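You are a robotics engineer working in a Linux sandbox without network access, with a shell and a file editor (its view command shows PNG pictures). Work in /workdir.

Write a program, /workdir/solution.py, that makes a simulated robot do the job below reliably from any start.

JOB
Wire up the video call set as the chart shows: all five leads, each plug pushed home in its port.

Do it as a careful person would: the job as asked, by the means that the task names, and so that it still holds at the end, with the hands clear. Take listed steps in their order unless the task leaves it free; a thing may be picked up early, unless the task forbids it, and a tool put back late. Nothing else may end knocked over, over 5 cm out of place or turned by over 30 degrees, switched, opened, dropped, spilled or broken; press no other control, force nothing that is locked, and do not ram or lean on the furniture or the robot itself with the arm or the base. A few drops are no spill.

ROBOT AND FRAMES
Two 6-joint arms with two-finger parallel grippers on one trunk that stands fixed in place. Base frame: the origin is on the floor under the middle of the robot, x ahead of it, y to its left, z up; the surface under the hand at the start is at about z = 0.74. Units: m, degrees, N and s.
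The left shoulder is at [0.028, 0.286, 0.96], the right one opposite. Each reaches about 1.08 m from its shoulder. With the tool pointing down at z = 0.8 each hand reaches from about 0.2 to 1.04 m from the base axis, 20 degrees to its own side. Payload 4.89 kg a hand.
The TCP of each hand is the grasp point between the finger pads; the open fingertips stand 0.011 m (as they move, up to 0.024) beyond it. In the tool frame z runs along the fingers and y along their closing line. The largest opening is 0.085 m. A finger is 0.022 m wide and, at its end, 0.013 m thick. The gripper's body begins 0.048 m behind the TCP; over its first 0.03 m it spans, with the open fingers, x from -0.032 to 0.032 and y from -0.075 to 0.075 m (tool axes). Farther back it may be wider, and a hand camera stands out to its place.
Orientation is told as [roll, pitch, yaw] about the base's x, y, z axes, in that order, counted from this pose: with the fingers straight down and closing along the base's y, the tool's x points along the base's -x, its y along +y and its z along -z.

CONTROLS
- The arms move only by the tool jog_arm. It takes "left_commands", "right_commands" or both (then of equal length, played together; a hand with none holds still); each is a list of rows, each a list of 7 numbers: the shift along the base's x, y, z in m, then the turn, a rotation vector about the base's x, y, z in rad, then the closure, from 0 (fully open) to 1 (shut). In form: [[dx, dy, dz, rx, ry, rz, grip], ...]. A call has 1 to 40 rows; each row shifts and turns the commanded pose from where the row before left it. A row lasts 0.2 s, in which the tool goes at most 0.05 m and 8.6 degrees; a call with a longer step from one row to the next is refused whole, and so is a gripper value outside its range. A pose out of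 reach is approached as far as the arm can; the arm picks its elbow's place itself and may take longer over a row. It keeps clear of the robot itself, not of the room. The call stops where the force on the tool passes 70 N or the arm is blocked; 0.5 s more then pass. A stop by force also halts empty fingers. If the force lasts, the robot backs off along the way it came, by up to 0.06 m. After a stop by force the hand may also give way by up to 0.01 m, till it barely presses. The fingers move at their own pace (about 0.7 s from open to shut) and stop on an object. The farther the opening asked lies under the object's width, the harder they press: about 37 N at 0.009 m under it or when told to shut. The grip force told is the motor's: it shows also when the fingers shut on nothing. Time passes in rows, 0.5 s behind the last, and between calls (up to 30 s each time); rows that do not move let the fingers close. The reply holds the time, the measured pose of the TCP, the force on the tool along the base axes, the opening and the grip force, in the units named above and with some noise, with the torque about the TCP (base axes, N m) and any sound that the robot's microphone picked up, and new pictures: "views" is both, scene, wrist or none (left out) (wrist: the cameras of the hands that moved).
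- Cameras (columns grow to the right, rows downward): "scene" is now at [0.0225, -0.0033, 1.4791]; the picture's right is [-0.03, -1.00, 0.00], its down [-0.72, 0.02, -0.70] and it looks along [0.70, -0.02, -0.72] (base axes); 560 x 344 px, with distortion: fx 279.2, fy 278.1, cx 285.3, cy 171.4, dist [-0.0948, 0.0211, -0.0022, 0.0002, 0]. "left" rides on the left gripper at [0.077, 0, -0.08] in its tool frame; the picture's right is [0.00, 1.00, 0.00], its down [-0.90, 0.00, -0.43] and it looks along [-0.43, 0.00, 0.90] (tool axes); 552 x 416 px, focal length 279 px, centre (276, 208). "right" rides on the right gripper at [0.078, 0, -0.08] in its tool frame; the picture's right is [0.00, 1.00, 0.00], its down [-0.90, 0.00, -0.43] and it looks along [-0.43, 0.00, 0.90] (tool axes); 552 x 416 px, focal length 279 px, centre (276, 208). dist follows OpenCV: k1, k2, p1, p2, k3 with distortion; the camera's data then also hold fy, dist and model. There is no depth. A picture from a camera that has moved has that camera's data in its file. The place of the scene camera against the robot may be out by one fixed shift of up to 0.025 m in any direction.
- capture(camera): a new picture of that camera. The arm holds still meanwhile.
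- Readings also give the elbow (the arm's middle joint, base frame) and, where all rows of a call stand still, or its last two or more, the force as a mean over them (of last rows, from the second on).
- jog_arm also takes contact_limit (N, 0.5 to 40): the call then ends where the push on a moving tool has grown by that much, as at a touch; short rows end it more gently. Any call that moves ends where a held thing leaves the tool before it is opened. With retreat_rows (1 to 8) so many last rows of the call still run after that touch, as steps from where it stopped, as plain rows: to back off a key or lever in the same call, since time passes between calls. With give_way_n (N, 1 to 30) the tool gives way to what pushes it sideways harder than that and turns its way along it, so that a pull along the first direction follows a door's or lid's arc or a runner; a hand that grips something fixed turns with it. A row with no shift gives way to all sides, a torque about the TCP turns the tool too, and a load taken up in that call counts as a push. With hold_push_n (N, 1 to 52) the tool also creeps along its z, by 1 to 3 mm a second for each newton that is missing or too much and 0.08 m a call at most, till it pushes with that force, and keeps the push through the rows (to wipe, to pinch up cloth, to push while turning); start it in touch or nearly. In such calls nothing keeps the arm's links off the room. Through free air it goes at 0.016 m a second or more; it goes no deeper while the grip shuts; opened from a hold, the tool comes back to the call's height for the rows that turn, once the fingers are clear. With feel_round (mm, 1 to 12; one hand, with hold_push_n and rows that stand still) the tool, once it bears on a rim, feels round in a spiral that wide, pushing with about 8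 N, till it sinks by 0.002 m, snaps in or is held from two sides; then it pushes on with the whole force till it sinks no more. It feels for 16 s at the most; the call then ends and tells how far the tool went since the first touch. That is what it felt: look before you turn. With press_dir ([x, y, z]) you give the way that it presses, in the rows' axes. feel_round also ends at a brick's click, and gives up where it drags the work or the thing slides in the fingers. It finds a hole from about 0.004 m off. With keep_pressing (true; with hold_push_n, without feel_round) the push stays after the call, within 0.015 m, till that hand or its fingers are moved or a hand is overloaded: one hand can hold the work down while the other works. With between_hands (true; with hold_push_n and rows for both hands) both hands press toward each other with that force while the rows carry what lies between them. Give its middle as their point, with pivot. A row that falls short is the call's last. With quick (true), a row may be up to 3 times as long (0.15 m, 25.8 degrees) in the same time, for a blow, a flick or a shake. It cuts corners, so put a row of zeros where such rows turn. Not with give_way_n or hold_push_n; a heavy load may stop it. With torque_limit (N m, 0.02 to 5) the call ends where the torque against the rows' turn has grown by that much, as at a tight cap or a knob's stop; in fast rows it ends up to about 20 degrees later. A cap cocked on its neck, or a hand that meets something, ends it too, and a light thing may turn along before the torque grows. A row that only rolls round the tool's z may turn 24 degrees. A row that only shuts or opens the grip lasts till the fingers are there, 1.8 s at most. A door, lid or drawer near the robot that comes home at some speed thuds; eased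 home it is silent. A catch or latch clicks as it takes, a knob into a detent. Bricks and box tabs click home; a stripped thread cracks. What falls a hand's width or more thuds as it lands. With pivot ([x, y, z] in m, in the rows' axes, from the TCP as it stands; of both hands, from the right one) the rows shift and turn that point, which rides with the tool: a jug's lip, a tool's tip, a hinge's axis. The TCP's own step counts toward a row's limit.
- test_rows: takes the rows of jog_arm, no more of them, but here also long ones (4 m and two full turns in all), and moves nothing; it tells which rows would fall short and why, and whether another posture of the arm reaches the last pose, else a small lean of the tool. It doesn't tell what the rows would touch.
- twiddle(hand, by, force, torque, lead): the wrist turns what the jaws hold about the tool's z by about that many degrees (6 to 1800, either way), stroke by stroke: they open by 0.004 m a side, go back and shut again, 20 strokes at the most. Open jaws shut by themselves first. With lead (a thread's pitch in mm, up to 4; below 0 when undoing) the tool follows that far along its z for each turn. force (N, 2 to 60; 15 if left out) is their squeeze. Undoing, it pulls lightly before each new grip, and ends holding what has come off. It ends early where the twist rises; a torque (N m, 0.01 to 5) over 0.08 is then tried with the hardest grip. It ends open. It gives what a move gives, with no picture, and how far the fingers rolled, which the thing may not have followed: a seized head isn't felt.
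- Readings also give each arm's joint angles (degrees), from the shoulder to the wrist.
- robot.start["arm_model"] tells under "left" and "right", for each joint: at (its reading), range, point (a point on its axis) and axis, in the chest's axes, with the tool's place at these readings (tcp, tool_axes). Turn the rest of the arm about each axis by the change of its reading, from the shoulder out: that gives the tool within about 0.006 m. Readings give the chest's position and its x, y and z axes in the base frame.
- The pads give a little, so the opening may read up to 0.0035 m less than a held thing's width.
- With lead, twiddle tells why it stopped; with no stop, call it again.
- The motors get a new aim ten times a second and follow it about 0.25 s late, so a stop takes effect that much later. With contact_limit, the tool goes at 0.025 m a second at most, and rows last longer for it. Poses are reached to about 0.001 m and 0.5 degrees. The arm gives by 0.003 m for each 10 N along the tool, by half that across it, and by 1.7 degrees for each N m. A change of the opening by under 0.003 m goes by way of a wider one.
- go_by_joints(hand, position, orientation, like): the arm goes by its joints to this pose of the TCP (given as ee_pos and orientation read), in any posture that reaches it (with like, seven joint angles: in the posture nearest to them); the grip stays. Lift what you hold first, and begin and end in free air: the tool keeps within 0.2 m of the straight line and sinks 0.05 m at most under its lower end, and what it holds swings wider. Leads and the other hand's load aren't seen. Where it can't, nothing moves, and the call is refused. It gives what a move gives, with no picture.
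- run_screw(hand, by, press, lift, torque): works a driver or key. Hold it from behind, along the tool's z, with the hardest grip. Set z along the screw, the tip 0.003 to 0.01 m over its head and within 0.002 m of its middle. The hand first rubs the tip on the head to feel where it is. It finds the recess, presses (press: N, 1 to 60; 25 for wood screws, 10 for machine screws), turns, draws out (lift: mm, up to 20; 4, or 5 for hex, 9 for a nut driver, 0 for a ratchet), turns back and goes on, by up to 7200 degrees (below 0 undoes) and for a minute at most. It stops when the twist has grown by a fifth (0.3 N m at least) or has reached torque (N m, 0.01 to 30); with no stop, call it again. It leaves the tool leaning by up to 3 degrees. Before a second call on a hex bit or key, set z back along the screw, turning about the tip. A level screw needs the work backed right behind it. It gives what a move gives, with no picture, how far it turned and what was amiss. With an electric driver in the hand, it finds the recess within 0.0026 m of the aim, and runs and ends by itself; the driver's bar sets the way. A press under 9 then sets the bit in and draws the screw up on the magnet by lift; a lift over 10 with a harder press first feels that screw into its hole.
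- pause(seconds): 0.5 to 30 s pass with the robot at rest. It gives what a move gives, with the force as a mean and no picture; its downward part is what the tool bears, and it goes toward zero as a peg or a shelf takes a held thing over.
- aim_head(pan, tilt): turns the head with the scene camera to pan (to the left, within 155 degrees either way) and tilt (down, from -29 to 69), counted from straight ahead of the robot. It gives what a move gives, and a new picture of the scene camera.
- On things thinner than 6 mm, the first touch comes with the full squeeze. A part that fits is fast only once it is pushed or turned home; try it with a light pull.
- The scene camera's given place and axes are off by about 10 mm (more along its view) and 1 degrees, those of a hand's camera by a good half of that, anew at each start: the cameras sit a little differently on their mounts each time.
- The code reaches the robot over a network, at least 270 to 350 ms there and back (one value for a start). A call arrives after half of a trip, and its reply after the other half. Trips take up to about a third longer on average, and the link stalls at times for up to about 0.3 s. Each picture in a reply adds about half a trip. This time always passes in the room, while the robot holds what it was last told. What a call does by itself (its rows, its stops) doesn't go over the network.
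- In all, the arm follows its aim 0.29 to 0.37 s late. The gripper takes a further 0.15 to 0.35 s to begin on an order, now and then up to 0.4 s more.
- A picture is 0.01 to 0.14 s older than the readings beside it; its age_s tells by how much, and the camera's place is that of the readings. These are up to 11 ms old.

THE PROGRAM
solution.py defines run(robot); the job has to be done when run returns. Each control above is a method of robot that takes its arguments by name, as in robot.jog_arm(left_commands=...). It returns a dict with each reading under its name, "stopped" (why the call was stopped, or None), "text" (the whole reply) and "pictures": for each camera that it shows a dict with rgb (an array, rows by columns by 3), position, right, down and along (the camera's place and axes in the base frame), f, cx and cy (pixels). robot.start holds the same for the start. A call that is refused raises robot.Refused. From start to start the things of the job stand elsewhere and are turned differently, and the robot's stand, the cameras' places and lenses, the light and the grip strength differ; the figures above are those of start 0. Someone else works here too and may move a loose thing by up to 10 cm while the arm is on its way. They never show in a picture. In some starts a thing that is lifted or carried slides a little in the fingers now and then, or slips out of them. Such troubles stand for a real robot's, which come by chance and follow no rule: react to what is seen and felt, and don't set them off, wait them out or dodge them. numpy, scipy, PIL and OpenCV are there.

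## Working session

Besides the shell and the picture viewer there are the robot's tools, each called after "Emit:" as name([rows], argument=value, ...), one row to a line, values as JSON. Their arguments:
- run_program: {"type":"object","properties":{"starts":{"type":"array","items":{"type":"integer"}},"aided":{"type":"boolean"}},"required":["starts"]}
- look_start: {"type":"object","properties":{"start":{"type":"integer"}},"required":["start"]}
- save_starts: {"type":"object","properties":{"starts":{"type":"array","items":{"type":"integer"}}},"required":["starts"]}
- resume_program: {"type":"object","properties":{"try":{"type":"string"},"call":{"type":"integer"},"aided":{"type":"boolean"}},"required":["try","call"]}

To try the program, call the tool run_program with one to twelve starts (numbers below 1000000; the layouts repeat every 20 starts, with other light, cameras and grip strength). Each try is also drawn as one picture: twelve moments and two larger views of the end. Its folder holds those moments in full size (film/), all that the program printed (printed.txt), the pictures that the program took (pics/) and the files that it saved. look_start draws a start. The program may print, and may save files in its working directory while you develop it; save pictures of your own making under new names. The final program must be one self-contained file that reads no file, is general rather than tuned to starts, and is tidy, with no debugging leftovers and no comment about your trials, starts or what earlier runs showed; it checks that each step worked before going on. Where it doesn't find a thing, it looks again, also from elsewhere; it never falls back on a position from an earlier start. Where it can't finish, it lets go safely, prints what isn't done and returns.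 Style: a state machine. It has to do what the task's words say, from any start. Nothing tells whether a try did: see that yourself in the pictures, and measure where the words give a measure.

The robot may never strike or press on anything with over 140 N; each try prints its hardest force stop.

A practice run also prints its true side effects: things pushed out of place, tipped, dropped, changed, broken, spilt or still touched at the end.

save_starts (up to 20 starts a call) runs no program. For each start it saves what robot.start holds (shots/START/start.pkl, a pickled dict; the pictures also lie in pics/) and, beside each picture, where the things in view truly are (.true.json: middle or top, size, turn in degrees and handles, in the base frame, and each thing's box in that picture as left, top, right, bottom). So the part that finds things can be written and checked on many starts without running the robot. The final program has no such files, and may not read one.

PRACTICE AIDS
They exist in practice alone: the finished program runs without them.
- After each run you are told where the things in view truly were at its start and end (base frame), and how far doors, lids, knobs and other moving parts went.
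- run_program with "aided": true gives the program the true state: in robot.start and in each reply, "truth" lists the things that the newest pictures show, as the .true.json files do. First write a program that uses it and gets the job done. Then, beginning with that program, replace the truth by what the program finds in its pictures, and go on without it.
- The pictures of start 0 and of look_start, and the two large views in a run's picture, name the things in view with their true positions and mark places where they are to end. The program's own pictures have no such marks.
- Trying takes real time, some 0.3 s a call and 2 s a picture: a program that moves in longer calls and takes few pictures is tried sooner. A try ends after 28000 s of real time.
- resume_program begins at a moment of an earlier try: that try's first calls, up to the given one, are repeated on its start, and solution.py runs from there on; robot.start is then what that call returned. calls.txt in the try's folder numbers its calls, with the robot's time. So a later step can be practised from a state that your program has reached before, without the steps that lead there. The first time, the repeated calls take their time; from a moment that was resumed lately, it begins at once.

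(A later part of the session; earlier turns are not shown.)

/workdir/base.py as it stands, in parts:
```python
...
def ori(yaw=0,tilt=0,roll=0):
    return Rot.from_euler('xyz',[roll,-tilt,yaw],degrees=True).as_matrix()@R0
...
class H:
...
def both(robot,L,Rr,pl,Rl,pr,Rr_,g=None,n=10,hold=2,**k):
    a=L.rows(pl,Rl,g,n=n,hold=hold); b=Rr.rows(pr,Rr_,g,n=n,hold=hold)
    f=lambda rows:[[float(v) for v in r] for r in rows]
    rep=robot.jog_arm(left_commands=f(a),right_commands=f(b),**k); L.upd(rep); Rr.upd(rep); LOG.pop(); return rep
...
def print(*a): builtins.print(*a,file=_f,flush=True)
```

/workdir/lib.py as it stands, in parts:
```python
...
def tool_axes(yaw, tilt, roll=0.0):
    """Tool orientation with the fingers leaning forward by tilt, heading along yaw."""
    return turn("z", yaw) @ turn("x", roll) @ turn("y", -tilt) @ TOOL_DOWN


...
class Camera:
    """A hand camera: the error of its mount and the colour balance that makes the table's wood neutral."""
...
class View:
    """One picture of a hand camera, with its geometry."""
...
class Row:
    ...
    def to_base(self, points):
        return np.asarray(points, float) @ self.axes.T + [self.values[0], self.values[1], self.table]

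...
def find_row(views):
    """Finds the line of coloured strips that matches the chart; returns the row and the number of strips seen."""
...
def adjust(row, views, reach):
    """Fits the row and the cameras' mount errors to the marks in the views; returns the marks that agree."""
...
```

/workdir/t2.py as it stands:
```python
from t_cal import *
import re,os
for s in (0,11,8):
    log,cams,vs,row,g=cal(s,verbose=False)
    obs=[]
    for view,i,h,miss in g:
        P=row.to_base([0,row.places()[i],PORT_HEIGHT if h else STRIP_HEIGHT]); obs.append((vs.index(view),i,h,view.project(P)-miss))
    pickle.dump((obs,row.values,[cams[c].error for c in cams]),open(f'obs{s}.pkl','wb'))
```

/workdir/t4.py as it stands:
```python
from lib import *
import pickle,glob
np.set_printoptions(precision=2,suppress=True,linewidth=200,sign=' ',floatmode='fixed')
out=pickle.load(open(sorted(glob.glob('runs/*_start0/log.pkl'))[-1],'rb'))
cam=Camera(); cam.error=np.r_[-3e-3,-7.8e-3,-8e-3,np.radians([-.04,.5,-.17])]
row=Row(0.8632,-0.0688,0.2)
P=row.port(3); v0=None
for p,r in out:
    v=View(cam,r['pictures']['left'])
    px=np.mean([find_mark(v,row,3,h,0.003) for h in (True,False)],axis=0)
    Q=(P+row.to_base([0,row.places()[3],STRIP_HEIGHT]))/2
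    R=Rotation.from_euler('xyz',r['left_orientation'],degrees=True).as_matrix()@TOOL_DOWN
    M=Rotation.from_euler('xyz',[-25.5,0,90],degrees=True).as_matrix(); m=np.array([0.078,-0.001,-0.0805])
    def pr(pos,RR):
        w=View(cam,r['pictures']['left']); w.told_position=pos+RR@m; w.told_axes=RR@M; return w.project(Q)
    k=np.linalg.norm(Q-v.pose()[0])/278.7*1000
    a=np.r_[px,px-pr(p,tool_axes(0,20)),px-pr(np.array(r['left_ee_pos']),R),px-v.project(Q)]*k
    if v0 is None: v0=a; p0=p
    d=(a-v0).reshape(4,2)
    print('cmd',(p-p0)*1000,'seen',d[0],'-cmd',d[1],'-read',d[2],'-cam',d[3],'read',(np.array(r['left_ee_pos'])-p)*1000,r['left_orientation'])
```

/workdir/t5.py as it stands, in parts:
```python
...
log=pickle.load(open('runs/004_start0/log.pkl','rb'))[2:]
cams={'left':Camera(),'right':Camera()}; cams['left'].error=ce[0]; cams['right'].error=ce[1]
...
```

View /workdir/v/a.png

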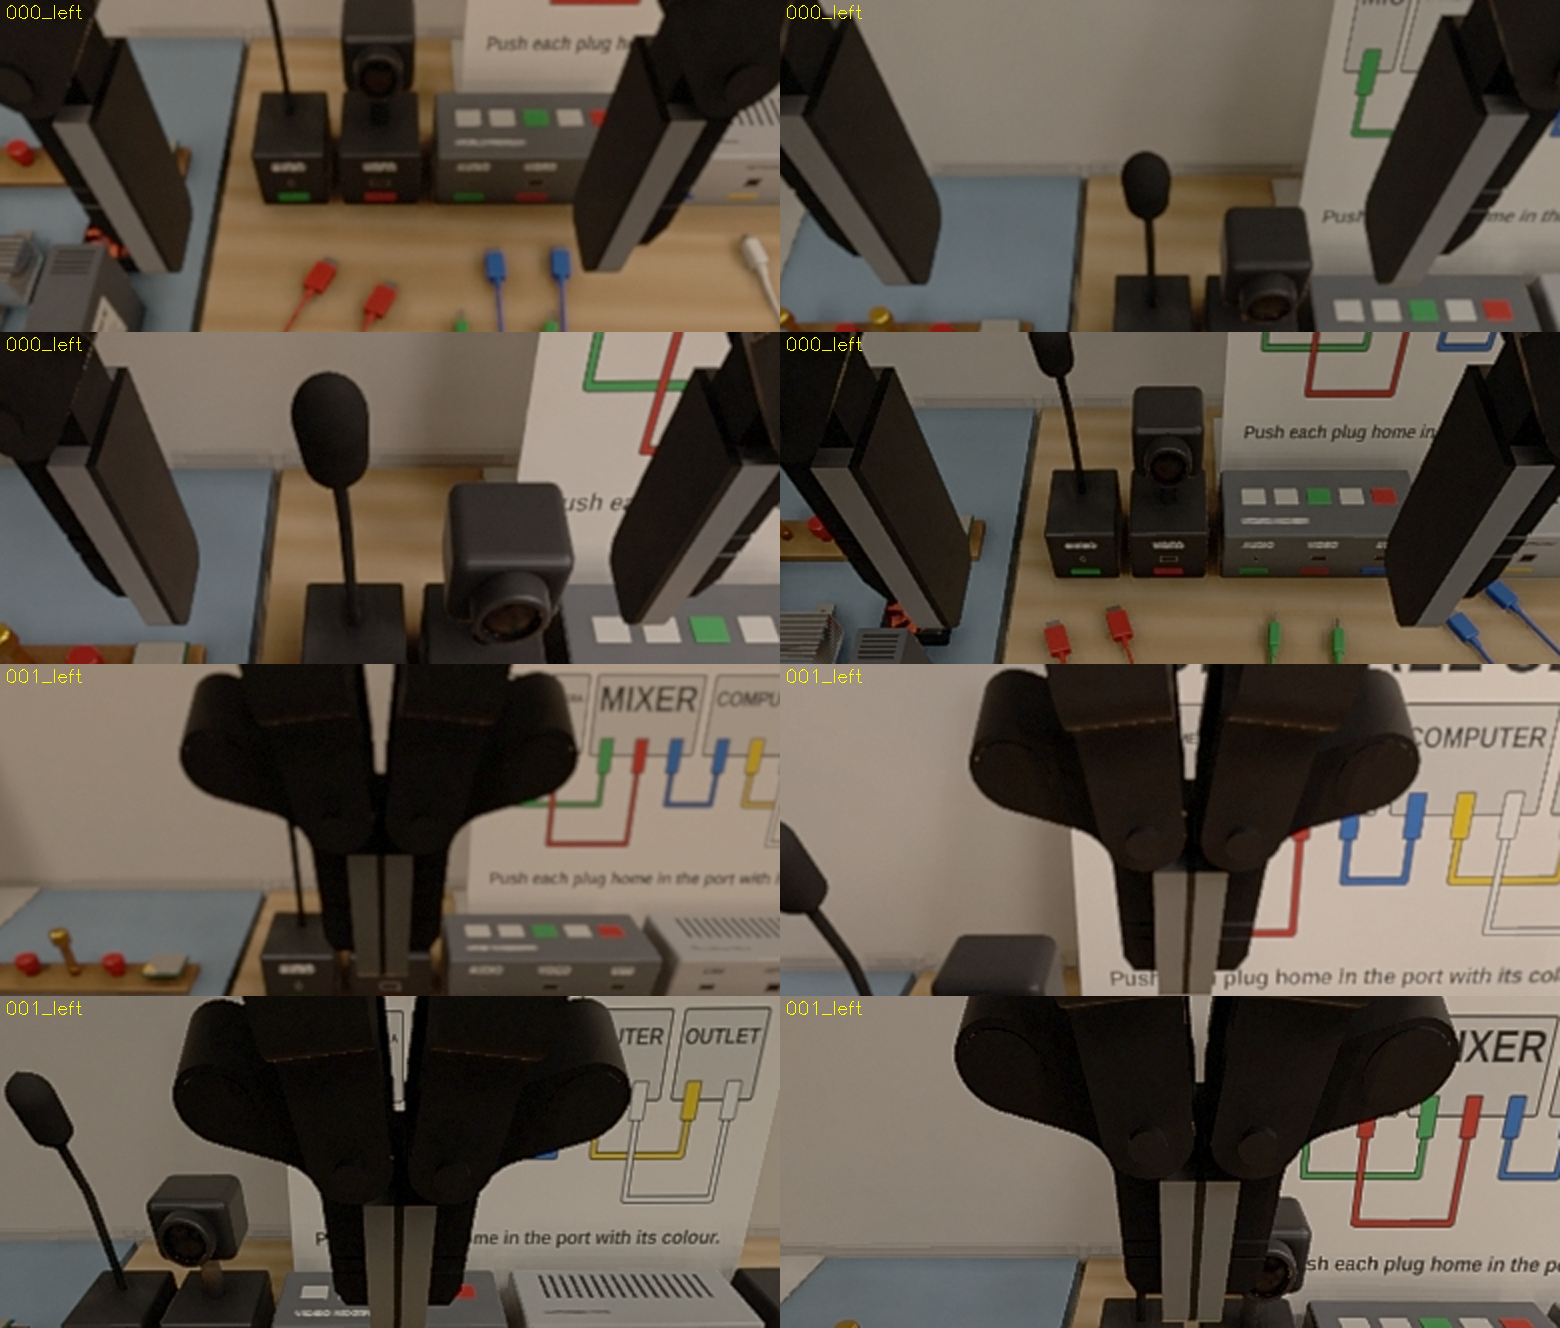

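```bash
cd /workdir && df -h . | tail -1 && du -sh runs && mkdir -p old && mv t2.py t3.py t4.py t5.py obs*.pkl old/ && cp -r src old/src0 && cp lib.py old/lib0.py && cat > dbg.py <<'E'


# ---- debug wrapper
import pickle as _pickle, time as _time, traceback as _tb
np.set_printoptions(precision=2, suppress=True, linewidth=200)
_dbg = open("dbg.txt", "w")
def say(*a):
    print(*a, file=_dbg, flush=True)
class _Spy:
    def __init__(s, robot):
        s._r = robot; s.start = robot.start; s.Refused = robot.Refused; s.f = open("log.pkl", "wb"); s.n = 0
        s._save("start", {}, robot.start); s.last = robot.start; s.truth = robot.start.get("truth")
    def _save(s, name, kw, rep):
        rep = dict(rep)
        if "pictures" in rep:
            rep["pictures"] = {k: dict(p, rgb=cv2.imencode(".png", p["rgb"])[1]) for k, p in rep["pictures"].items()}
        _pickle.dump((name, kw, rep), s.f); s.f.flush()
    def __getattr__(s, name):
        def call(**kw):
            rep = getattr(s._r, name)(**kw); s.n += 1; s._save(name, kw, rep); s.last = rep
            if rep.get("truth"): s.truth = rep["truth"]
            return rep
        return call
_run = run
def run(robot):
    global SPY
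    SPY = _Spy(robot)
    try:
        _run(SPY)
    except Exception:
        say(_tb.format_exc()); print(_tb.format_exc()[-600:])
E
cat > rl.py <<'E'
import pickle,cv2
def load(path):
    out=[]; f=open(path+'/log.pkl','rb')
    while True:
        try: n,k,r=pickle.load(f)
        except EOFError: return out
        for p in r.get('pictures',{}).values(): p['rgb']=cv2.imdecode(p['rgb'],1)
        out.append((n,k,r))
E
cat lib.py base.py > solution.py && cat >> solution.py <<'E'
def run(robot):
    L=H(robot,'left'); Rr=H(robot,'right'); cams={'left':Camera(),'right':Camera()}
    rep=both(robot,L,Rr,[0.55,0.18,1.0],ori(0,22),[0.55,-0.22,1.0],ori(0,22),g=0,views='wrist')
    vs=[View(cams[c],rep['pictures'][c]) for c in cams]
    row,n=find_row(vs); adjust(row,vs,0.025)
    for yaw,tilt,back,up,side,w in [(0,0,0.11,0.17,0,85),(0,5,0.10,0.12,0,85),(40,20,0.11,0.10,-0.03,85),(0,20,0.08,0.06,0,85),(-40,20,0.11,0.10,0.03,85),(0,45,0.08,0.10,0.03,85),(0,15,0.06,0.05,0.05,34),(0,15,0.06,0.05,-0.05,24),(0,-15,0.10,0.15,0,0)]:
        pl=row.to_base([-back,0.17+side,up]); pr=row.to_base([-back,-0.175+side,up]); R=tool_axes(row.yaw+yaw,tilt)
        rep=both(robot,L,Rr,pl,R,pr,R,g=1-w/85,views='wrist')
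E
cat dbg.py >> solution.py
```

```text
/dev/vda        252G  1.7G   80G   3% /
240M	runs
```

Emit:
run_program(starts=[1,2,4,10,13,15], aided=true)

```text
start 1: the program ran to its end; ended at 39 s after 10 calls; force stops 0; side effects: none; picture: runs/011_start1/film.png
truly, at the start (base frame, m): green lead middle [0.654, 0.111, 0.742]; green plug middle [0.753, 0.202, 0.745], turned -61.0 degrees; green plug middle [0.783, 0.149, 0.745], turned -61.0 degrees; red lead middle [0.555, 0.368, 0.742]; red plug middle [0.688, 0.371, 0.745], turned -102.0 degrees; red plug middle [0.675, 0.312, 0.745], turned -102.0 degrees; blue lead middle [0.61, 0.012, 0.742]; blue plug middle [0.729, 0.07, 0.745], turned -77.0 degrees; blue plug middle [0.743, 0.012, 0.745], turned -77.0 degrees; yellow lead middle [0.506, -0.281, 0.743]; yellow plug middle [0.618, -0.207, 0.747], turned -66.0 degrees; yellow plug middle [0.639, -0.259, 0.746], turned -68.0 degrees; white lead middle [0.644, -0.162, 0.742]; white plug middle [0.74, -0.071, 0.746], turned -59.0 degrees; white plug middle [0.77, -0.123, 0.746], turned -59.0 degrees; power supply middle [0.62, 0.5, 0.781], turned 0.0 degrees
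truly, at the end (base frame, m): green lead middle [0.654, 0.111, 0.742]; green plug middle [0.753, 0.202, 0.745], turned -61.0 degrees; green plug middle [0.783, 0.149, 0.745], turned -61.0 degrees; red lead middle [0.555, 0.368, 0.742]; red plug middle [0.688, 0.371, 0.745], turned -102.0 degrees; red plug middle [0.675, 0.312, 0.745], turned -102.0 degrees; blue lead middle [0.61, 0.012, 0.742]; blue plug middle [0.729, 0.07, 0.745], turned -77.0 degrees; blue plug middle [0.743, 0.012, 0.745], turned -77.0 degrees; yellow lead middle [0.506, -0.281, 0.743]; yellow plug middle [0.618, -0.207, 0.747], turned -66.0 degrees; yellow plug middle [0.639, -0.259, 0.746], turned -68.0 degrees; white lead middle [0.644, -0.162, 0.742]; white plug middle [0.74, -0.071, 0.746], turned -59.0 degrees; white plug middle [0.77, -0.123, 0.746], turned -59.0 degrees; wiring chart middle [1.006, 0.02, 0.883], turned -90.0 degrees

start 2: the program ran to its end; ended at 38 s after 10 calls; force stops 0; side effects: none; picture: runs/011_start2/film.png
truly, at the start (base frame, m): green lead middle [0.495, 0.186, 0.742]; green plug middle [0.622, 0.235, 0.745], turned -85.0 degrees; green plug middle [0.627, 0.175, 0.745], turned -85.0 degrees; red lead middle [0.369, 0.253, 0.742]; red plug middle [0.496, 0.291, 0.745], turned -86.0 degrees; red plug middle [0.5, 0.231, 0.745], turned -86.0 degrees; blue lead middle [0.455, -0.021, 0.742]; blue plug middle [0.574, 0.049, 0.745], turned -72.0 degrees; blue plug middle [0.582, -0.011, 0.745], turned -70.0 degrees; yellow lead middle [0.492, -0.169, 0.742]; yellow plug middle [0.631, -0.173, 0.746], turned -117.0 degrees; yellow plug middle [0.604, -0.227, 0.746], turned -117.0 degrees; white lead middle [0.414, -0.1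, 0.743]; white plug middle [0.538, -0.068, 0.746], turned -89.0 degrees; white plug middle [0.549, -0.125, 0.746], turned -92.0 degrees; power supply middle [0.47, 0.5, 0.781], turned 0.0 degrees
truly, at the end (base frame, m): green lead middle [0.495, 0.186, 0.742]; green plug middle [0.622, 0.235, 0.745], turned -85.0 degrees; green plug middle [0.627, 0.175, 0.745], turned -85.0 degrees; red lead middle [0.369, 0.253, 0.742]; red plug middle [0.496, 0.291, 0.745], turned -86.0 degrees; red plug middle [0.5, 0.231, 0.745], turned -86.0 degrees; blue lead middle [0.455, -0.021, 0.742]; blue plug middle [0.574, 0.049, 0.745], turned -72.0 degrees; blue plug middle [0.582, -0.011, 0.745], turned -70.0 degrees; yellow lead middle [0.492, -0.169, 0.742]; yellow plug middle [0.631, -0.173, 0.746], turned -117.0 degrees; yellow plug middle [0.604, -0.227, 0.746], turned -117.0 degrees; white lead middle [0.414, -0.1, 0.743]; white plug middle [0.538, -0.068, 0.746], turned -89.0 degrees; white plug middle [0.549, -0.125, 0.746], turned -92.0 degrees; blue drive middle [0.56, -0.44, 0.748], turned -94.0 degrees

start 4: the program ran to its end; ended at 40 s after 10 calls; force stops 0; side effects: none; picture: runs/011_start4/film.png
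truly, at the start (base frame, m): green lead middle [0.597, 0.093, 0.742]; green plug middle [0.689, 0.055, 0.745], turned -89.0 degrees; green plug middle [0.691, -0.005, 0.745], turned -89.0 degrees; red lead middle [0.53, 0.268, 0.742]; red plug middle [0.662, 0.286, 0.745], turned -96.0 degrees; red plug middle [0.656, 0.226, 0.745], turned -96.0 degrees; blue lead middle [0.478, 0.036, 0.742]; blue plug middle [0.61, 0.054, 0.745], turned -95.0 degrees; blue plug middle [0.604, -0.006, 0.745], turned -95.0 degrees; yellow lead middle [0.455, -0.297, 0.742]; yellow plug middle [0.555, -0.207, 0.746], turned -61.0 degrees; yellow plug middle [0.585, -0.259, 0.746], turned -61.0 degrees; white lead middle [0.591, -0.168, 0.742]; white plug middle [0.707, -0.153, 0.746], turned -75.0 degrees; white plug middle [0.723, -0.211, 0.746], turned -75.0 degrees; orange drive middle [0.51, -0.49, 0.748], turned -87.0 degrees
truly, at the end (base frame, m): green lead middle [0.597, 0.093, 0.742]; green plug middle [0.689, 0.055, 0.745], turned -89.0 degrees; green plug middle [0.691, -0.005, 0.745], turned -89.0 degrees; red lead middle [0.53, 0.268, 0.742]; red plug middle [0.662, 0.286, 0.745], turned -96.0 degrees; red plug middle [0.656, 0.226, 0.745], turned -96.0 degrees; blue lead middle [0.478, 0.036, 0.742]; blue plug middle [0.61, 0.054, 0.745], turned -95.0 degrees; blue plug middle [0.604, -0.006, 0.745], turned -95.0 degrees; yellow lead middle [0.455, -0.297, 0.742]; yellow plug middle [0.555, -0.207, 0.746], turned -61.0 degrees; yellow plug middle [0.585, -0.259, 0.746], turned -61.0 degrees; white lead middle [0.591, -0.168, 0.742]; white plug middle [0.707, -0.153, 0.746], turned -75.0 degrees; white plug middle [0.723, -0.211, 0.746], turned -75.0 degrees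; wiring chart middle [0.956, -0.03, 0.883], turned -90.0 degrees

start 10: the program ran to its end; ended at 40 s after 10 calls; force stops 0; side effects: none; picture: runs/011_start10/film.png
truly, at the start (base frame, m): green lead middle [0.663, 0.074, 0.742]; green plug middle [0.789, 0.124, 0.745], turned -115.0 degrees; green plug middle [0.764, 0.069, 0.745], turned -115.0 degrees; red lead middle [0.565, 0.132, 0.742]; red plug middle [0.693, 0.165, 0.745], turned -88.0 degrees; red plug middle [0.695, 0.105, 0.745], turned -88.0 degrees; blue lead middle [0.593, -0.128, 0.742]; blue plug middle [0.724, -0.108, 0.745], turned -94.0 degrees; blue plug middle [0.72, -0.167, 0.745], turned -94.0 degrees; yellow lead middle [0.511, -0.382, 0.742]; yellow plug middle [0.626, -0.312, 0.746], turned -72.0 degrees; yellow plug middle [0.645, -0.369, 0.746], turned -72.0 degrees; white lead middle [0.518, -0.277, 0.742]; white plug middle [0.629, -0.205, 0.746], turned -70.0 degrees; white plug middle [0.65, -0.261, 0.746], turned -70.0 degrees; power supply middle [0.62, 0.35, 0.781], turned 0.0 degrees
truly, at the end (base frame, m): green lead middle [0.663, 0.074, 0.742]; green plug middle [0.789, 0.124, 0.745], turned -115.0 degrees; green plug middle [0.764, 0.069, 0.745], turned -115.0 degrees; red lead middle [0.565, 0.132, 0.742]; red plug middle [0.693, 0.165, 0.745], turned -88.0 degrees; red plug middle [0.695, 0.105, 0.745], turned -88.0 degrees; blue lead middle [0.593, -0.128, 0.742]; blue plug middle [0.724, -0.108, 0.745], turned -94.0 degrees; blue plug middle [0.72, -0.167, 0.745], turned -94.0 degrees; yellow lead middle [0.511, -0.382, 0.742]; yellow plug middle [0.626, -0.312, 0.746], turned -72.0 degrees; yellow plug middle [0.645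, -0.369, 0.746], turned -72.0 degrees; white lead middle [0.518, -0.277, 0.742]; white plug middle [0.629, -0.205, 0.746], turned -70.0 degrees; white plug middle [0.65, -0.261, 0.746], turned -70.0 degrees; power supply middle [0.62, 0.35, 0.781], turned 0.0 degrees

start 13: the program ran to its end; ended at 38 s after 10 calls; force stops 0; side effects: none; picture: runs/011_start13/film.png
truly, at the start (base frame, m): green lead middle [0.612, 0.016, 0.742]; green plug middle [0.709, 0.11, 0.745], turned -59.0 degrees; green plug middle [0.74, 0.058, 0.745], turned -59.0 degrees; red lead middle [0.636, 0.215, 0.742]; red plug middle [0.769, 0.217, 0.745], turned -102.0 degrees; red plug middle [0.756, 0.158, 0.745], turned -102.0 degrees; blue lead middle [0.558, -0.109, 0.743]; blue plug middle [0.652, -0.014, 0.745], turned -57.0 degrees; blue plug middle [0.68, -0.061, 0.746], turned -56.0 degrees; yellow lead middle [0.661, -0.299, 0.742]; yellow plug middle [0.789, -0.34, 0.746], turned -120.0 degrees; yellow plug middle [0.759, -0.391, 0.746], turned -120.0 degrees; white lead middle [0.654, -0.122, 0.743]; white plug middle [0.773, -0.067, 0.746], turned -76.0 degrees; white plug middle [0.787, -0.124, 0.746], turned -78.0 degrees; power supply middle [0.62, 0.4, 0.781], turned 0.0 degrees
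truly, at the end (base frame, m): green lead middle [0.612, 0.016, 0.742]; green plug middle [0.709, 0.11, 0.745], turned -59.0 degrees; green plug middle [0.74, 0.058, 0.745], turned -59.0 degrees; red lead middle [0.636, 0.215, 0.742]; red plug middle [0.769, 0.217, 0.745], turned -102.0 degrees; red plug middle [0.756, 0.158, 0.745], turned -102.0 degrees; blue lead middle [0.558, -0.109, 0.743]; blue plug middle [0.652, -0.014, 0.745], turned -57.0 degrees; blue plug middle [0.68, -0.061, 0.746], turned -56.0 degrees; yellow lead middle [0.661, -0.299, 0.742]; yellow plug middle [0.789, -0.34, 0.746], turned -120.0 degrees; yellow plug middle [0.759, -0.391, 0.746], turned -120.0 degrees; white lead middle [0.654, -0.122, 0.743]; white plug middle [0.773, -0.067, 0.746], turned -76.0 degrees; white plug middle [0.787, -0.124, 0.746], turned -78.0 degrees; wiring chart middle [1.006, -0.08, 0.883], turned -90.0 degrees

start 15: the program ran to its end; ended at 38 s after 10 calls; force stops 0; side effects: none; picture: runs/011_start15/film.png
truly, at the start (base frame, m): green lead middle [0.649, 0.171, 0.742]; green plug middle [0.783, 0.156, 0.745], turned -110.0 degrees; green plug middle [0.762, 0.099, 0.745], turned -110.0 degrees; red lead middle [0.656, 0.27, 0.742]; red plug middle [0.79, 0.276, 0.745], turned -95.0 degrees; red plug middle [0.775, 0.219, 0.745], turned -106.0 degrees; blue lead middle [0.559, -0.08, 0.742]; blue plug middle [0.685, -0.039, 0.745], turned -85.0 degrees; blue plug middle [0.691, -0.099, 0.745], turned -85.0 degrees; yellow lead middle [0.579, -0.367, 0.742]; yellow plug middle [0.707, -0.323, 0.746], turned -84.0 degrees; yellow plug middle [0.713, -0.383, 0.746], turned -84.0 degrees; white lead middle [0.616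, -0.25, 0.742]; white plug middle [0.728, -0.179, 0.746], turned -71.0 degrees; white plug middle [0.748, -0.236, 0.746], turned -71.0 degrees; power supply middle [0.62, 0.4, 0.781], turned 0.0 degrees
truly, at the end (base frame, m): green lead middle [0.649, 0.171, 0.742]; green plug middle [0.783, 0.156, 0.745], turned -110.0 degrees; green plug middle [0.762, 0.099, 0.745], turned -110.0 degrees; red lead middle [0.656, 0.27, 0.742]; red plug middle [0.79, 0.276, 0.745], turned -95.0 degrees; red plug middle [0.775, 0.219, 0.745], turned -106.0 degrees; blue lead middle [0.559, -0.08, 0.742]; blue plug middle [0.685, -0.039, 0.745], turned -85.0 degrees; blue plug middle [0.691, -0.099, 0.745], turned -85.0 degrees; yellow lead middle [0.579, -0.367, 0.742]; yellow plug middle [0.707, -0.323, 0.746], turned -84.0 degrees; yellow plug middle [0.713, -0.383, 0.746], turned -84.0 degrees; white lead middle [0.616, -0.25, 0.742]; white plug middle [0.728, -0.179, 0.746], turned -71.0 degrees; white plug middle [0.748, -0.236, 0.746], turned -71.0 degrees; wiring chart middle [0.99, -0.087, 0.883], turned -91.0 degrees
```

```bash
cd /workdir && rm src/*.py && cat > src/a_head.py <<'E'
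"""Wires up the video call set: five leads, ten plugs, each pushed home in the port of its colour."""
from collections import namedtuple

import cv2
import numpy as np
from scipy import ndimage
from scipy.optimize import least_squares
from scipy.spatial.transform import Rotation

MM = 0.001
AHEAD, LEFT, UP = np.eye(3)
TOOL_DOWN = np.diag([-1.0, 1.0, -1.0])
TABLE_Z = 0.74
WOOD = np.array([137.0, 107.0, 72.0], np.float32)

# The chart's ports from left to right: colour, and nominal place along the row of boxes.
PORTS = [("green", 0.326), ("red", 0.244), ("green", 0.160), ("red", 0.100), ("blue", 0.040),
         ("blue", -0.040), ("yellow", -0.100), ("white", -0.160), ("yellow", -0.240), ("white", -0.300)]
PORT_HEIGHT = 0.030
RIM_WIDTH = 0.0011
STRIP_HEIGHT = 0.014
STRIP_SIZE = (0.028, 0.006)

# Each lead's plug: body (length, width, height), length of the metal tip, the port's hole, and whether that is round.
Kind = namedtuple("Kind", "body tip hole is_round")
KINDS = {"red": Kind((0.030, 0.020, 0.0105), 0.009, (0.0145, 0.0050), False),
         "green": Kind((0.028, 0.011, 0.011), 0.014, (0.0040, 0.0040), True),
         "blue": Kind((0.028, 0.017, 0.0095), 0.009, (0.0125, 0.0050), False),
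         "yellow": Kind((0.026, 0.015, 0.013), 0.013, (0.0122, 0.0085), False),
         "white": Kind((0.028, 0.012, 0.012), 0.010, (0.0060, 0.0060), True)}

FULL_OPENING = 0.085
PAD_HALF_WIDTH = 0.011
PAD_LENGTH = 0.0375


def turn(axis, degrees):
    return Rotation.from_euler(axis, degrees, degrees=True).as_matrix()


def rotation(vector):
    return cv2.Rodrigues(np.array(vector, float))[0]


def rotation_vector(matrix):
    return Rotation.from_matrix(matrix).as_rotvec()


def tool_axes(yaw, tilt, roll=0.0):
    """Tool orientation with the fingers leaning forward by tilt, heading along yaw."""
    return turn("z", yaw) @ turn("x", roll) @ turn("y", -tilt) @ TOOL_DOWN


def fingertip(opening):
    """How far the fingertips stand beyond the TCP; they swing on links as the gripper shuts."""
    return np.sqrt(0.0575 ** 2 - (opening / 2 - 0.0057) ** 2) - 0.0333


def ramp(value, low, high):
    return np.clip((value - low) / (high - low), 0.0, 1.0)
E
cat > src/b_view.py <<'E'


# ---------------------------------------------------------------- pictures

class Camera:
    """A hand camera: its mount in the tool frame and the colour balance that makes the table's wood neutral."""

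    def __init__(self, picture, position, axes):
        self.position = (np.array(picture["position"], float) - position) @ axes
        told = np.array([picture["right"], picture["down"], picture["along"]], float).T
        self.axes = Rotation.from_matrix(axes.T @ told).as_matrix()
        self.focal = float(picture["f"])
        self.centre = np.array([picture["cx"], picture["cy"]], float) - 0.5
        self.error = np.zeros(6)
        self.gain = np.ones(3, np.float32)

    def mount(self, error=None):
        error = self.error if error is None else error
        return self.position + self.axes @ error[:3], self.axes @ rotation(error[3:])

    def balance(self, rgb):
        hue, saturation, value = cv2.split(cv2.cvtColor(np.ascontiguousarray(rgb), cv2.COLOR_RGB2HSV))
        wood = (hue > 7) & (hue < 24) & (saturation > 75) & (saturation < 170) & (value > 60)
        if wood.mean() >= 0.05:
            self.gain = WOOD / np.median(rgb[wood], axis=0).astype(np.float32)
        return rgb.astype(np.float32) * self.gain


class View:
    """One picture of a hand camera, with the tool's pose and the opening at that moment."""

    def __init__(self, camera, rgb, position, axes, opening):
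        self.camera = camera
        self.rgb = camera.balance(rgb)
        self.position, self.axes, self.opening = position, axes, opening
        self.maps = {}

    def pose(self, error=None):
        position, axes = self.camera.mount(error)
        return self.position + self.axes @ position, self.axes @ axes

    def project(self, points, error=None):
        position, axes = self.pose(error)
        local = (points - position) @ axes
        return local[..., :2] / np.maximum(local[..., 2:], 1e-3) * self.camera.focal + self.camera.centre

    def inside(self, pixels, margin=2):
        height, width = self.rgb.shape[:2]
        return ((pixels[..., 0] > margin) & (pixels[..., 0] < width - 1 - margin)
                & (pixels[..., 1] > margin) & (pixels[..., 1] < height - 1 - margin))

    def sample(self, image, points):
        """The image's values at a grid of points of the room."""
        return pick(image, self.project(points))

    def colour(self, name):
        """How much each pixel looks like that lead's colour, from 0 to 1."""
        if name not in self.maps:
            r, g, b = cv2.split(cv2.GaussianBlur(self.rgb, (0, 0), 0.6))
            if name == "red":
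                score = ramp((r - np.maximum(g, b)) / (r + 15), 0.33, 0.52)
            elif name == "green":
                score = ramp((g - np.maximum(r, b)) / (g + 15), 0.06, 0.28)
            elif name == "blue":
                score = ramp((b - r) / (b + 15), 0.15, 0.45) * ramp((b - g) / (b + 15), 0.05, 0.2)
            elif name == "yellow":
                score = ramp((g - b) / (g + 15), 0.42, 0.66) * ramp(g / (r + 1), 0.6, 0.7) * ramp(r / (g + 1), 0.9, 1.05)
            else:
                score = ramp(b / (r + 1), 0.64, 0.78) * ramp(b, 65, 95) * ramp(r / (b + 1), 0.8, 0.95)
            self.maps[name] = score.astype(np.float32)
        return self.maps[name]


def pick(image, pixels):
    """The image's values at a grid of pixels."""
    pixels = np.clip(pixels, -100, 2000).astype(np.float32)
    return cv2.remap(image, pixels[..., 0], pixels[..., 1], cv2.INTER_LINEAR)


def plane_grid(half_u, half_v, step):
    return np.meshgrid(*(np.arange(-round(half / step), round(half / step) + 1) * step for half in (half_u, half_v)))


def soft_shape(u, v, size, blur, is_round=False):
    """A blurred rectangle or disc."""
    if is_round:
        return ramp(size[0] / 2 - np.hypot(u, v), -blur, blur)
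    return ramp(size[0] / 2 - abs(u), -blur, blur) * ramp(size[1] / 2 - abs(v), -blur, blur)


def peak(score, needed):
    """Offset (columns, rows) of the highest score from the middle, to a fraction of a cell; None if it is unclear."""
    i, j = np.unravel_index(np.argmax(score), score.shape)
    if score[i, j] < needed or not (0 < i < score.shape[0] - 1 and 0 < j < score.shape[1] - 1):
        return None
    shift = [0.5 * (a - c) / min(a - 2 * b + c, -1e-9) for a, b, c in (score[i, j - 1:j + 2], score[i - 1:i + 2, j])]
    return np.array([j, i]) + shift - (np.array(score.shape[::-1]) - 1) / 2
E
cat > src/c_row.py <<'E'


# ---------------------------------------------------------------- the row of boxes

class Row:
    """The boxes' front plane and the ports in it. Its frame: x into the boxes, y to the left, z up from the table."""

    def __init__(self, x, y, yaw):
        self.values = np.r_[x, y, TABLE_Z, yaw, np.zeros(len(PORTS))]

    @property
    def table(self):
        return self.values[2]

    @property
    def yaw(self):
        return self.values[3]

    @property
    def axes(self):
        return rotation(UP * np.radians(self.yaw))

    def to_base(self, points):
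        return np.asarray(points, float) @ self.axes.T + self.values[:3]

    def from_base(self, points):
        return (np.asarray(points, float) - self.values[:3]) @ self.axes

    def places(self):
        return np.array([place for _, place in PORTS]) + self.values[4:]

    def port(self, index, height=PORT_HEIGHT):
        return self.to_base([0.0, self.places()[index], height])


def find_row(views):
    """Finds the line of coloured strips that matches the chart; returns the row and the number of strips seen."""
    step = 3 * MM
    xs, ys = np.arange(0.35, 1.15, step), np.arange(-0.8, 0.8, step)
    x, y = np.meshgrid(xs, ys, indexing="ij")
    grid = np.stack([x, y, np.full_like(x, TABLE_Z + STRIP_HEIGHT)], -1)
    maps = {}
    for name in ("green", "red", "blue", "yellow"):
        seen = [cv2.blur(view.sample(view.colour(name), grid), (7, 1)) for view in views]
        peaks = ndimage.maximum_filter(np.minimum(np.max(seen, axis=0) * 2, 1.0), (7, 5))
        maps[name] = cv2.GaussianBlur(peaks, (0, 0), 1.5)
    best = (None, -1.0)
    for yaw in np.arange(-24, 25, 1.5):
        total = 0
        for name, place in PORTS:
            if name in maps:
                shift = turn("z", yaw) @ LEFT * place / step
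                total = total + cv2.warpAffine(maps[name], np.float32([[1, 0, -shift[1]], [0, 1, -shift[0]]]), x.shape[::-1])
        i, j = np.unravel_index(np.argmax(total), total.shape)
        if total[i, j] > best[1]:
            best = (Row(xs[i], ys[j], yaw), float(total[i, j]))
    return best


def find_mark(view, row, index, is_hole, reach):
    """The pixel of a port's hole or of its coloured strip, sought within reach of where it is expected."""
    name = PORTS[index][0]
    size = np.array(KINDS[name].hole if is_hole else STRIP_SIZE)
    middle = row.port(index, PORT_HEIGHT if is_hole else STRIP_HEIGHT)
    plane = row.axes.T[1:]
    rough = reach > 5 * MM
    step = (0.8 if rough else 0.3) * MM
    half = size / 2 + 2.6 * MM
    u, v = plane_grid(*half, step)
    if not view.inside(view.project(middle + np.array([half, -half, half * [1, -1], half * [-1, 1]]) @ plane)).all():
        return None
    blur = np.linalg.norm(middle - view.pose()[0]) / view.camera.focal
    is_round = is_hole and KINDS[name].is_round
    shapes = [soft_shape(u, v, size, blur, is_round)]
    grid = middle + np.stack(plane_grid(*(half + reach), step), -1) @ plane
    if rough:
        misfit = cv2.matchTemplate(view.sample(view.colour(name), grid), shapes[0].astype(np.float32), cv2.TM_SQDIFF)
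        offset = peak(1 - misfit / shapes[0].sum(), 0.3)
    else:
        if is_hole:
            shapes.append(soft_shape(u, v, size + 2 * RIM_WIDTH, blur, is_round))
        basis = np.linalg.qr(np.stack([np.ones_like(u), u, v] + shapes, -1).reshape(u.size, -1))[0]
        basis = basis.T.reshape(-1, *u.shape).astype(np.float32)
        explained, spread = 0, 6.0 * u.size
        for image in cv2.split(view.sample(view.rgb, grid)):
            image = image - image.mean()
            parts = [cv2.matchTemplate(image, part, cv2.TM_CCORR) ** 2 for part in basis]
            explained = explained + sum(parts[3:])
            spread = spread + cv2.matchTemplate(image * image, np.ones(u.shape, np.float32), cv2.TM_CCORR) - sum(parts[:3])
        offset = peak(explained / spread, 0.62 if is_hole else 0.8)
    return None if offset is None else view.project(middle + offset * step @ plane)


PAD_MARK = [0.011, 0.0043, 0.0, 0.0064]


def find_pad(view, side, reach):
    """The place of a mark on a finger pad's grey edge and the pixel where it is seen, or None."""
    length, step = 0.016, (0.5 if reach > 5 * MM else 0.25) * MM
    in_tool = [PAD_MARK[0], side * (view.opening / 2 + PAD_MARK[1]), fingertip(view.opening) - PAD_LENGTH + PAD_MARK[2]]
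    corner = view.position + view.axes @ in_tool
    plane = view.axes.T[1:]
    middle = corner + plane[1] * (length / 2 - 3 * MM)
    half = np.array([PAD_MARK[3] / 2 + 2 * MM, length / 2])
    u, v = plane_grid(*half, step)
    shape = soft_shape(u, v - 3 * MM, (PAD_MARK[3], length), 0.5 * MM).astype(np.float32)
    grey = view.rgb.min(axis=2)
    image = view.sample(grey, middle + np.stack(plane_grid(*(half + reach), step), -1) @ plane)
    offset = peak(cv2.matchTemplate(image, shape, cv2.TM_CCOEFF_NORMED), 0.75)
    return None if offset is None else (corner, view.project(corner + offset * step @ plane))
E
cat > build.sh <<'E'
#!/bin/sh
cd /workdir; cat src/*.py > lib.py; cat lib.py dbg.py > solution.py
E
chmod +x build.sh; cat src/*.py > lib.py
cat > t_pad.py <<'E'
from lib import *
import rl,sys
np.set_printoptions(precision=2,suppress=True,linewidth=200)
def reading(r,c): return np.array(r[c+'_ee_pos']),turn('xyz',r[c+'_orientation'])@TOOL_DOWN
def views(s,run='011',mode='cmd'):
    log=rl.load(f'runs/{run}_start{s}'); out={}
    for c in ('left','right'):
        p,R=reading(log[0][2],c); cam=Camera(log[0][2]['pictures'][c],p,R); P=[];RR=[]
        for n,k,r in log:
            for w in k.get(c+'_commands',[]): p=p+w[:3]; R=rotation(w[3:6])@R
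            P.append(p);RR.append(R)
        rd=[reading(r,c) for n,k,r in log]
        dp=np.mean([a[0]-b for a,b in zip(rd,P)],0); dR=rotation(np.mean([rotation_vector(b.T@a[1]) for a,b in zip(rd,RR)],0))
        cmd=[(p+dp,R@dR) for p,R in zip(P,RR)]
        cams=[Camera(r['pictures'][c],*q) for (n,k,r),q in zip(log,cmd)]
        cam.position=np.mean([x.position for x in cams],0); cam.axes=Rotation.from_matrix([x.axes for x in cams]).mean().as_matrix()
        told=[]
        for n,k,r in log:
            pc=r['pictures'][c]; A=Rotation.from_matrix(np.array([pc['right'],pc['down'],pc['along']]).T).as_matrix()@cam.axes.T
            told.append((np.array(pc['position'])-A@cam.position,A))
        use={'cmd':cmd,'read':rd,'told':told}[mode]
        out[c]=[View(cam,r['pictures'][c]['rgb'],*q,r[c+'_gripper_width']) for (n,k,r),q in zip(log,use)]
        for v,a,b,d in zip(out[c],cmd,rd,told): v.alt=(a,b,d)
    return out
if __name__=='__main__':
  for s in (1,2,4,10,13,15):
    vs=views(s)
    for c in vs:
        if s==1:
            for v in vs[c]: print((v.alt[1][0]-v.alt[0][0])*1e3,(v.alt[2][0]-v.alt[0][0])*1e3,np.degrees(rotation_vector(v.alt[1][1]@v.alt[0][1].T)),np.degrees(rotation_vector(v.alt[2][1]@v.alt[0][1].T)),v.opening)
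        o=[]
        for v in vs[c][:8]:
            q=[find_pad(v,sd,0.018) for sd in (1,-1)]
            o.append(np.concatenate([[np.nan]*2 if x is None else x[1]-v.project(x[0]) for x in q]))
        print(s,c,np.nanmedian(o,0),np.nanstd(o,0),np.isnan(o).sum()//2)
E
python3 t_pad.py
```

```text
[-1.1  -0.1   0.58] [0.15 0.1  0.67] [-0.04  0.15 -0.01] [ 0.01  0.03 -0.02] 0.0851
[-1.    0.9  -1.02] [-0.12 -0.29 -0.57] [-0.03 -0.05  0.18] [-0.01 -0.16  0.23] 0.0851
[ 2.02 -1.01  1.  ] [ 1.18 -0.57 -0.29] [0.06 0.05 0.05] [0.03 0.05 0.12] 0.0851
[ 0.12  0.65 -0.4 ] [ 0.42  0.56 -0.14] [ 0.16  0.26 -0.14] [0.21 0.25 0.05] 0.0851
[-0.91  0.19  0.1 ] [-0.61  0.56 -0.37] [-0.12  0.1  -0.16] [-0.15  0.01 -0.22] 0.0851
[0.12 0.17 0.4 ] [0.2 0.4 1. ] [ 0.16 -0.05 -0.19] [ 0.15  0.06 -0.24] 0.0851
[ 0.94 -0.01 -0.3 ] [ 0.3  -1.89  0.59] [-0.04 -0.15  0.27] [-0.01 -0.12  0.15] 0.0851
[ 0.74 -0.33 -0.4 ] [-1.23  0.85  0.14] [-0.02 -0.05  0.03] [-0.1   0.07  0.  ] 0.0851
[0.33 1.39 0.  ] [-0.46  1.16 -0.7 ] [-0.13 -0.15  0.01] [-0.15 -0.2  -0.11] 0.0338
[-0.49  0.19  0.2 ] [-1.08  0.24  0.32] [-0.13 -0.15  0.01] [-0.08 -0.09  0.08] 0.0235
[-0.78 -2.05 -0.2 ] [-1.21 -2.04 -1.05] [-0.14 -0.05 -0.01] [-0.07  0.01 -0.1 ] 0.0002
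1 left [24.68 15.   -3.07 15.04] [0.31 0.38 0.25 0.38] 0
[0.74 0.22 0.62] [ 0.22 -0.61  0.14] [-0.08 -0.08  0.03] [-0.19  0.04 -0.01] 0.0855
[-0.86  0.12 -0.68] [ 1.03 -0.17 -0.92] [0.01 0.12 0.14] [-0.03  0.15  0.05] 0.0855
[-0.38  1.41  0.34] [-0.97  1.68 -0.29] [-0.08  0.02 -0.01] [-0.12  0.06 -0.03] 0.0855
[ 1.32 -0.53  0.14] [ 0.91 -1.69 -0.93] [-0.08  0.02 -0.11] [ 0.03 -0.   -0.06] 0.0855
[-0.7  -0.19  0.34] [0.56 1.11 0.76] [-0.06  0.24  0.13] [0.05 0.21 0.17] 0.0855
[ 0.02 -0.51 -0.86] [0.31 0.76 0.64] [-0.08  0.02 -0.04] [-0.01 -0.15 -0.1 ] 0.0855
[-1.05  0.41  0.64] [-1.7   1.14  0.21] [ 0.04 -0.27  0.27] [ 0.05 -0.14  0.35] 0.0855
[-0.35  0.39  0.14] [-1.15  0.11 -0.46] [ 0.21 -0.08  0.21] [ 0.17 -0.06  0.16] 0.0855
[ 0.13 -0.4   0.64] [-1.05 -0.18 -0.27] [-0.18  0.02 -0.15] [-0.13 -0.01 -0.06] 0.0346
[-0.29 -0.8  -0.96] [-0.46 -0.15  0.54] [-0.18  0.02 -0.15] [-0.16 -0.01 -0.15] 0.0245
[ 1.42 -0.13 -0.36] [ 1.64 -0.03 -0.9 ] [-0.06 -0.08 -0.09] [-0.04 -0.09 -0.11] 0.0001
1 right [-14.4    6.56  17.3    7.63] [0.43 0.68 0.16 0.16] 6
2 left [ -3.98   7.08 -20.28   6.53] [1.   1.59 0.17 0.2 ] 0
2 right [  nan   nan  3.34 34.94] [ nan  nan 0.33 0.33] 10
4 left [16.12 25.3  16.25 22.9 ] [0.26 0.5  0.6  0.48] 2
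4 right [-15.59 -11.     7.51  -9.68] [0.35 0.49 0.12 0.17] 0
10 left [53.38 22.71  3.25 25.87] [0.42 0.62 0.16 0.28] 0
10 right [-33.03 -14.91  -1.68 -15.57] [0.24 0.51 0.21 0.15] 1
13 left [ 3.8  -5.43 12.87 -8.78] [0.29 0.31 0.15 0.23] 0
13 right [ 23.52  22.31 -28.47  29.58] [0.4  0.54 0.12 0.26] 0
15 left [  6.49 -21.52  17.74 -23.24] [0.25 0.35 0.16 0.23] 0
15 right [-22.54   0.55 -10.39  -2.84] [0.29 0.84 0.13 0.12] 1/workdir/t_pad.py:35: RuntimeWarning: All-NaN slice encountered
  print(s,c,np.nanmedian(o,0),np.nanstd(o,0),np.isnan(o).sum()//2)
numpy/lib/_nanfunctions_impl.py:2015: RuntimeWarning: Degrees of freedom <= 0 for slice.
  var = nanvar(a, axis=axis, dtype=dtype, out=out, ddof=ddof,
```

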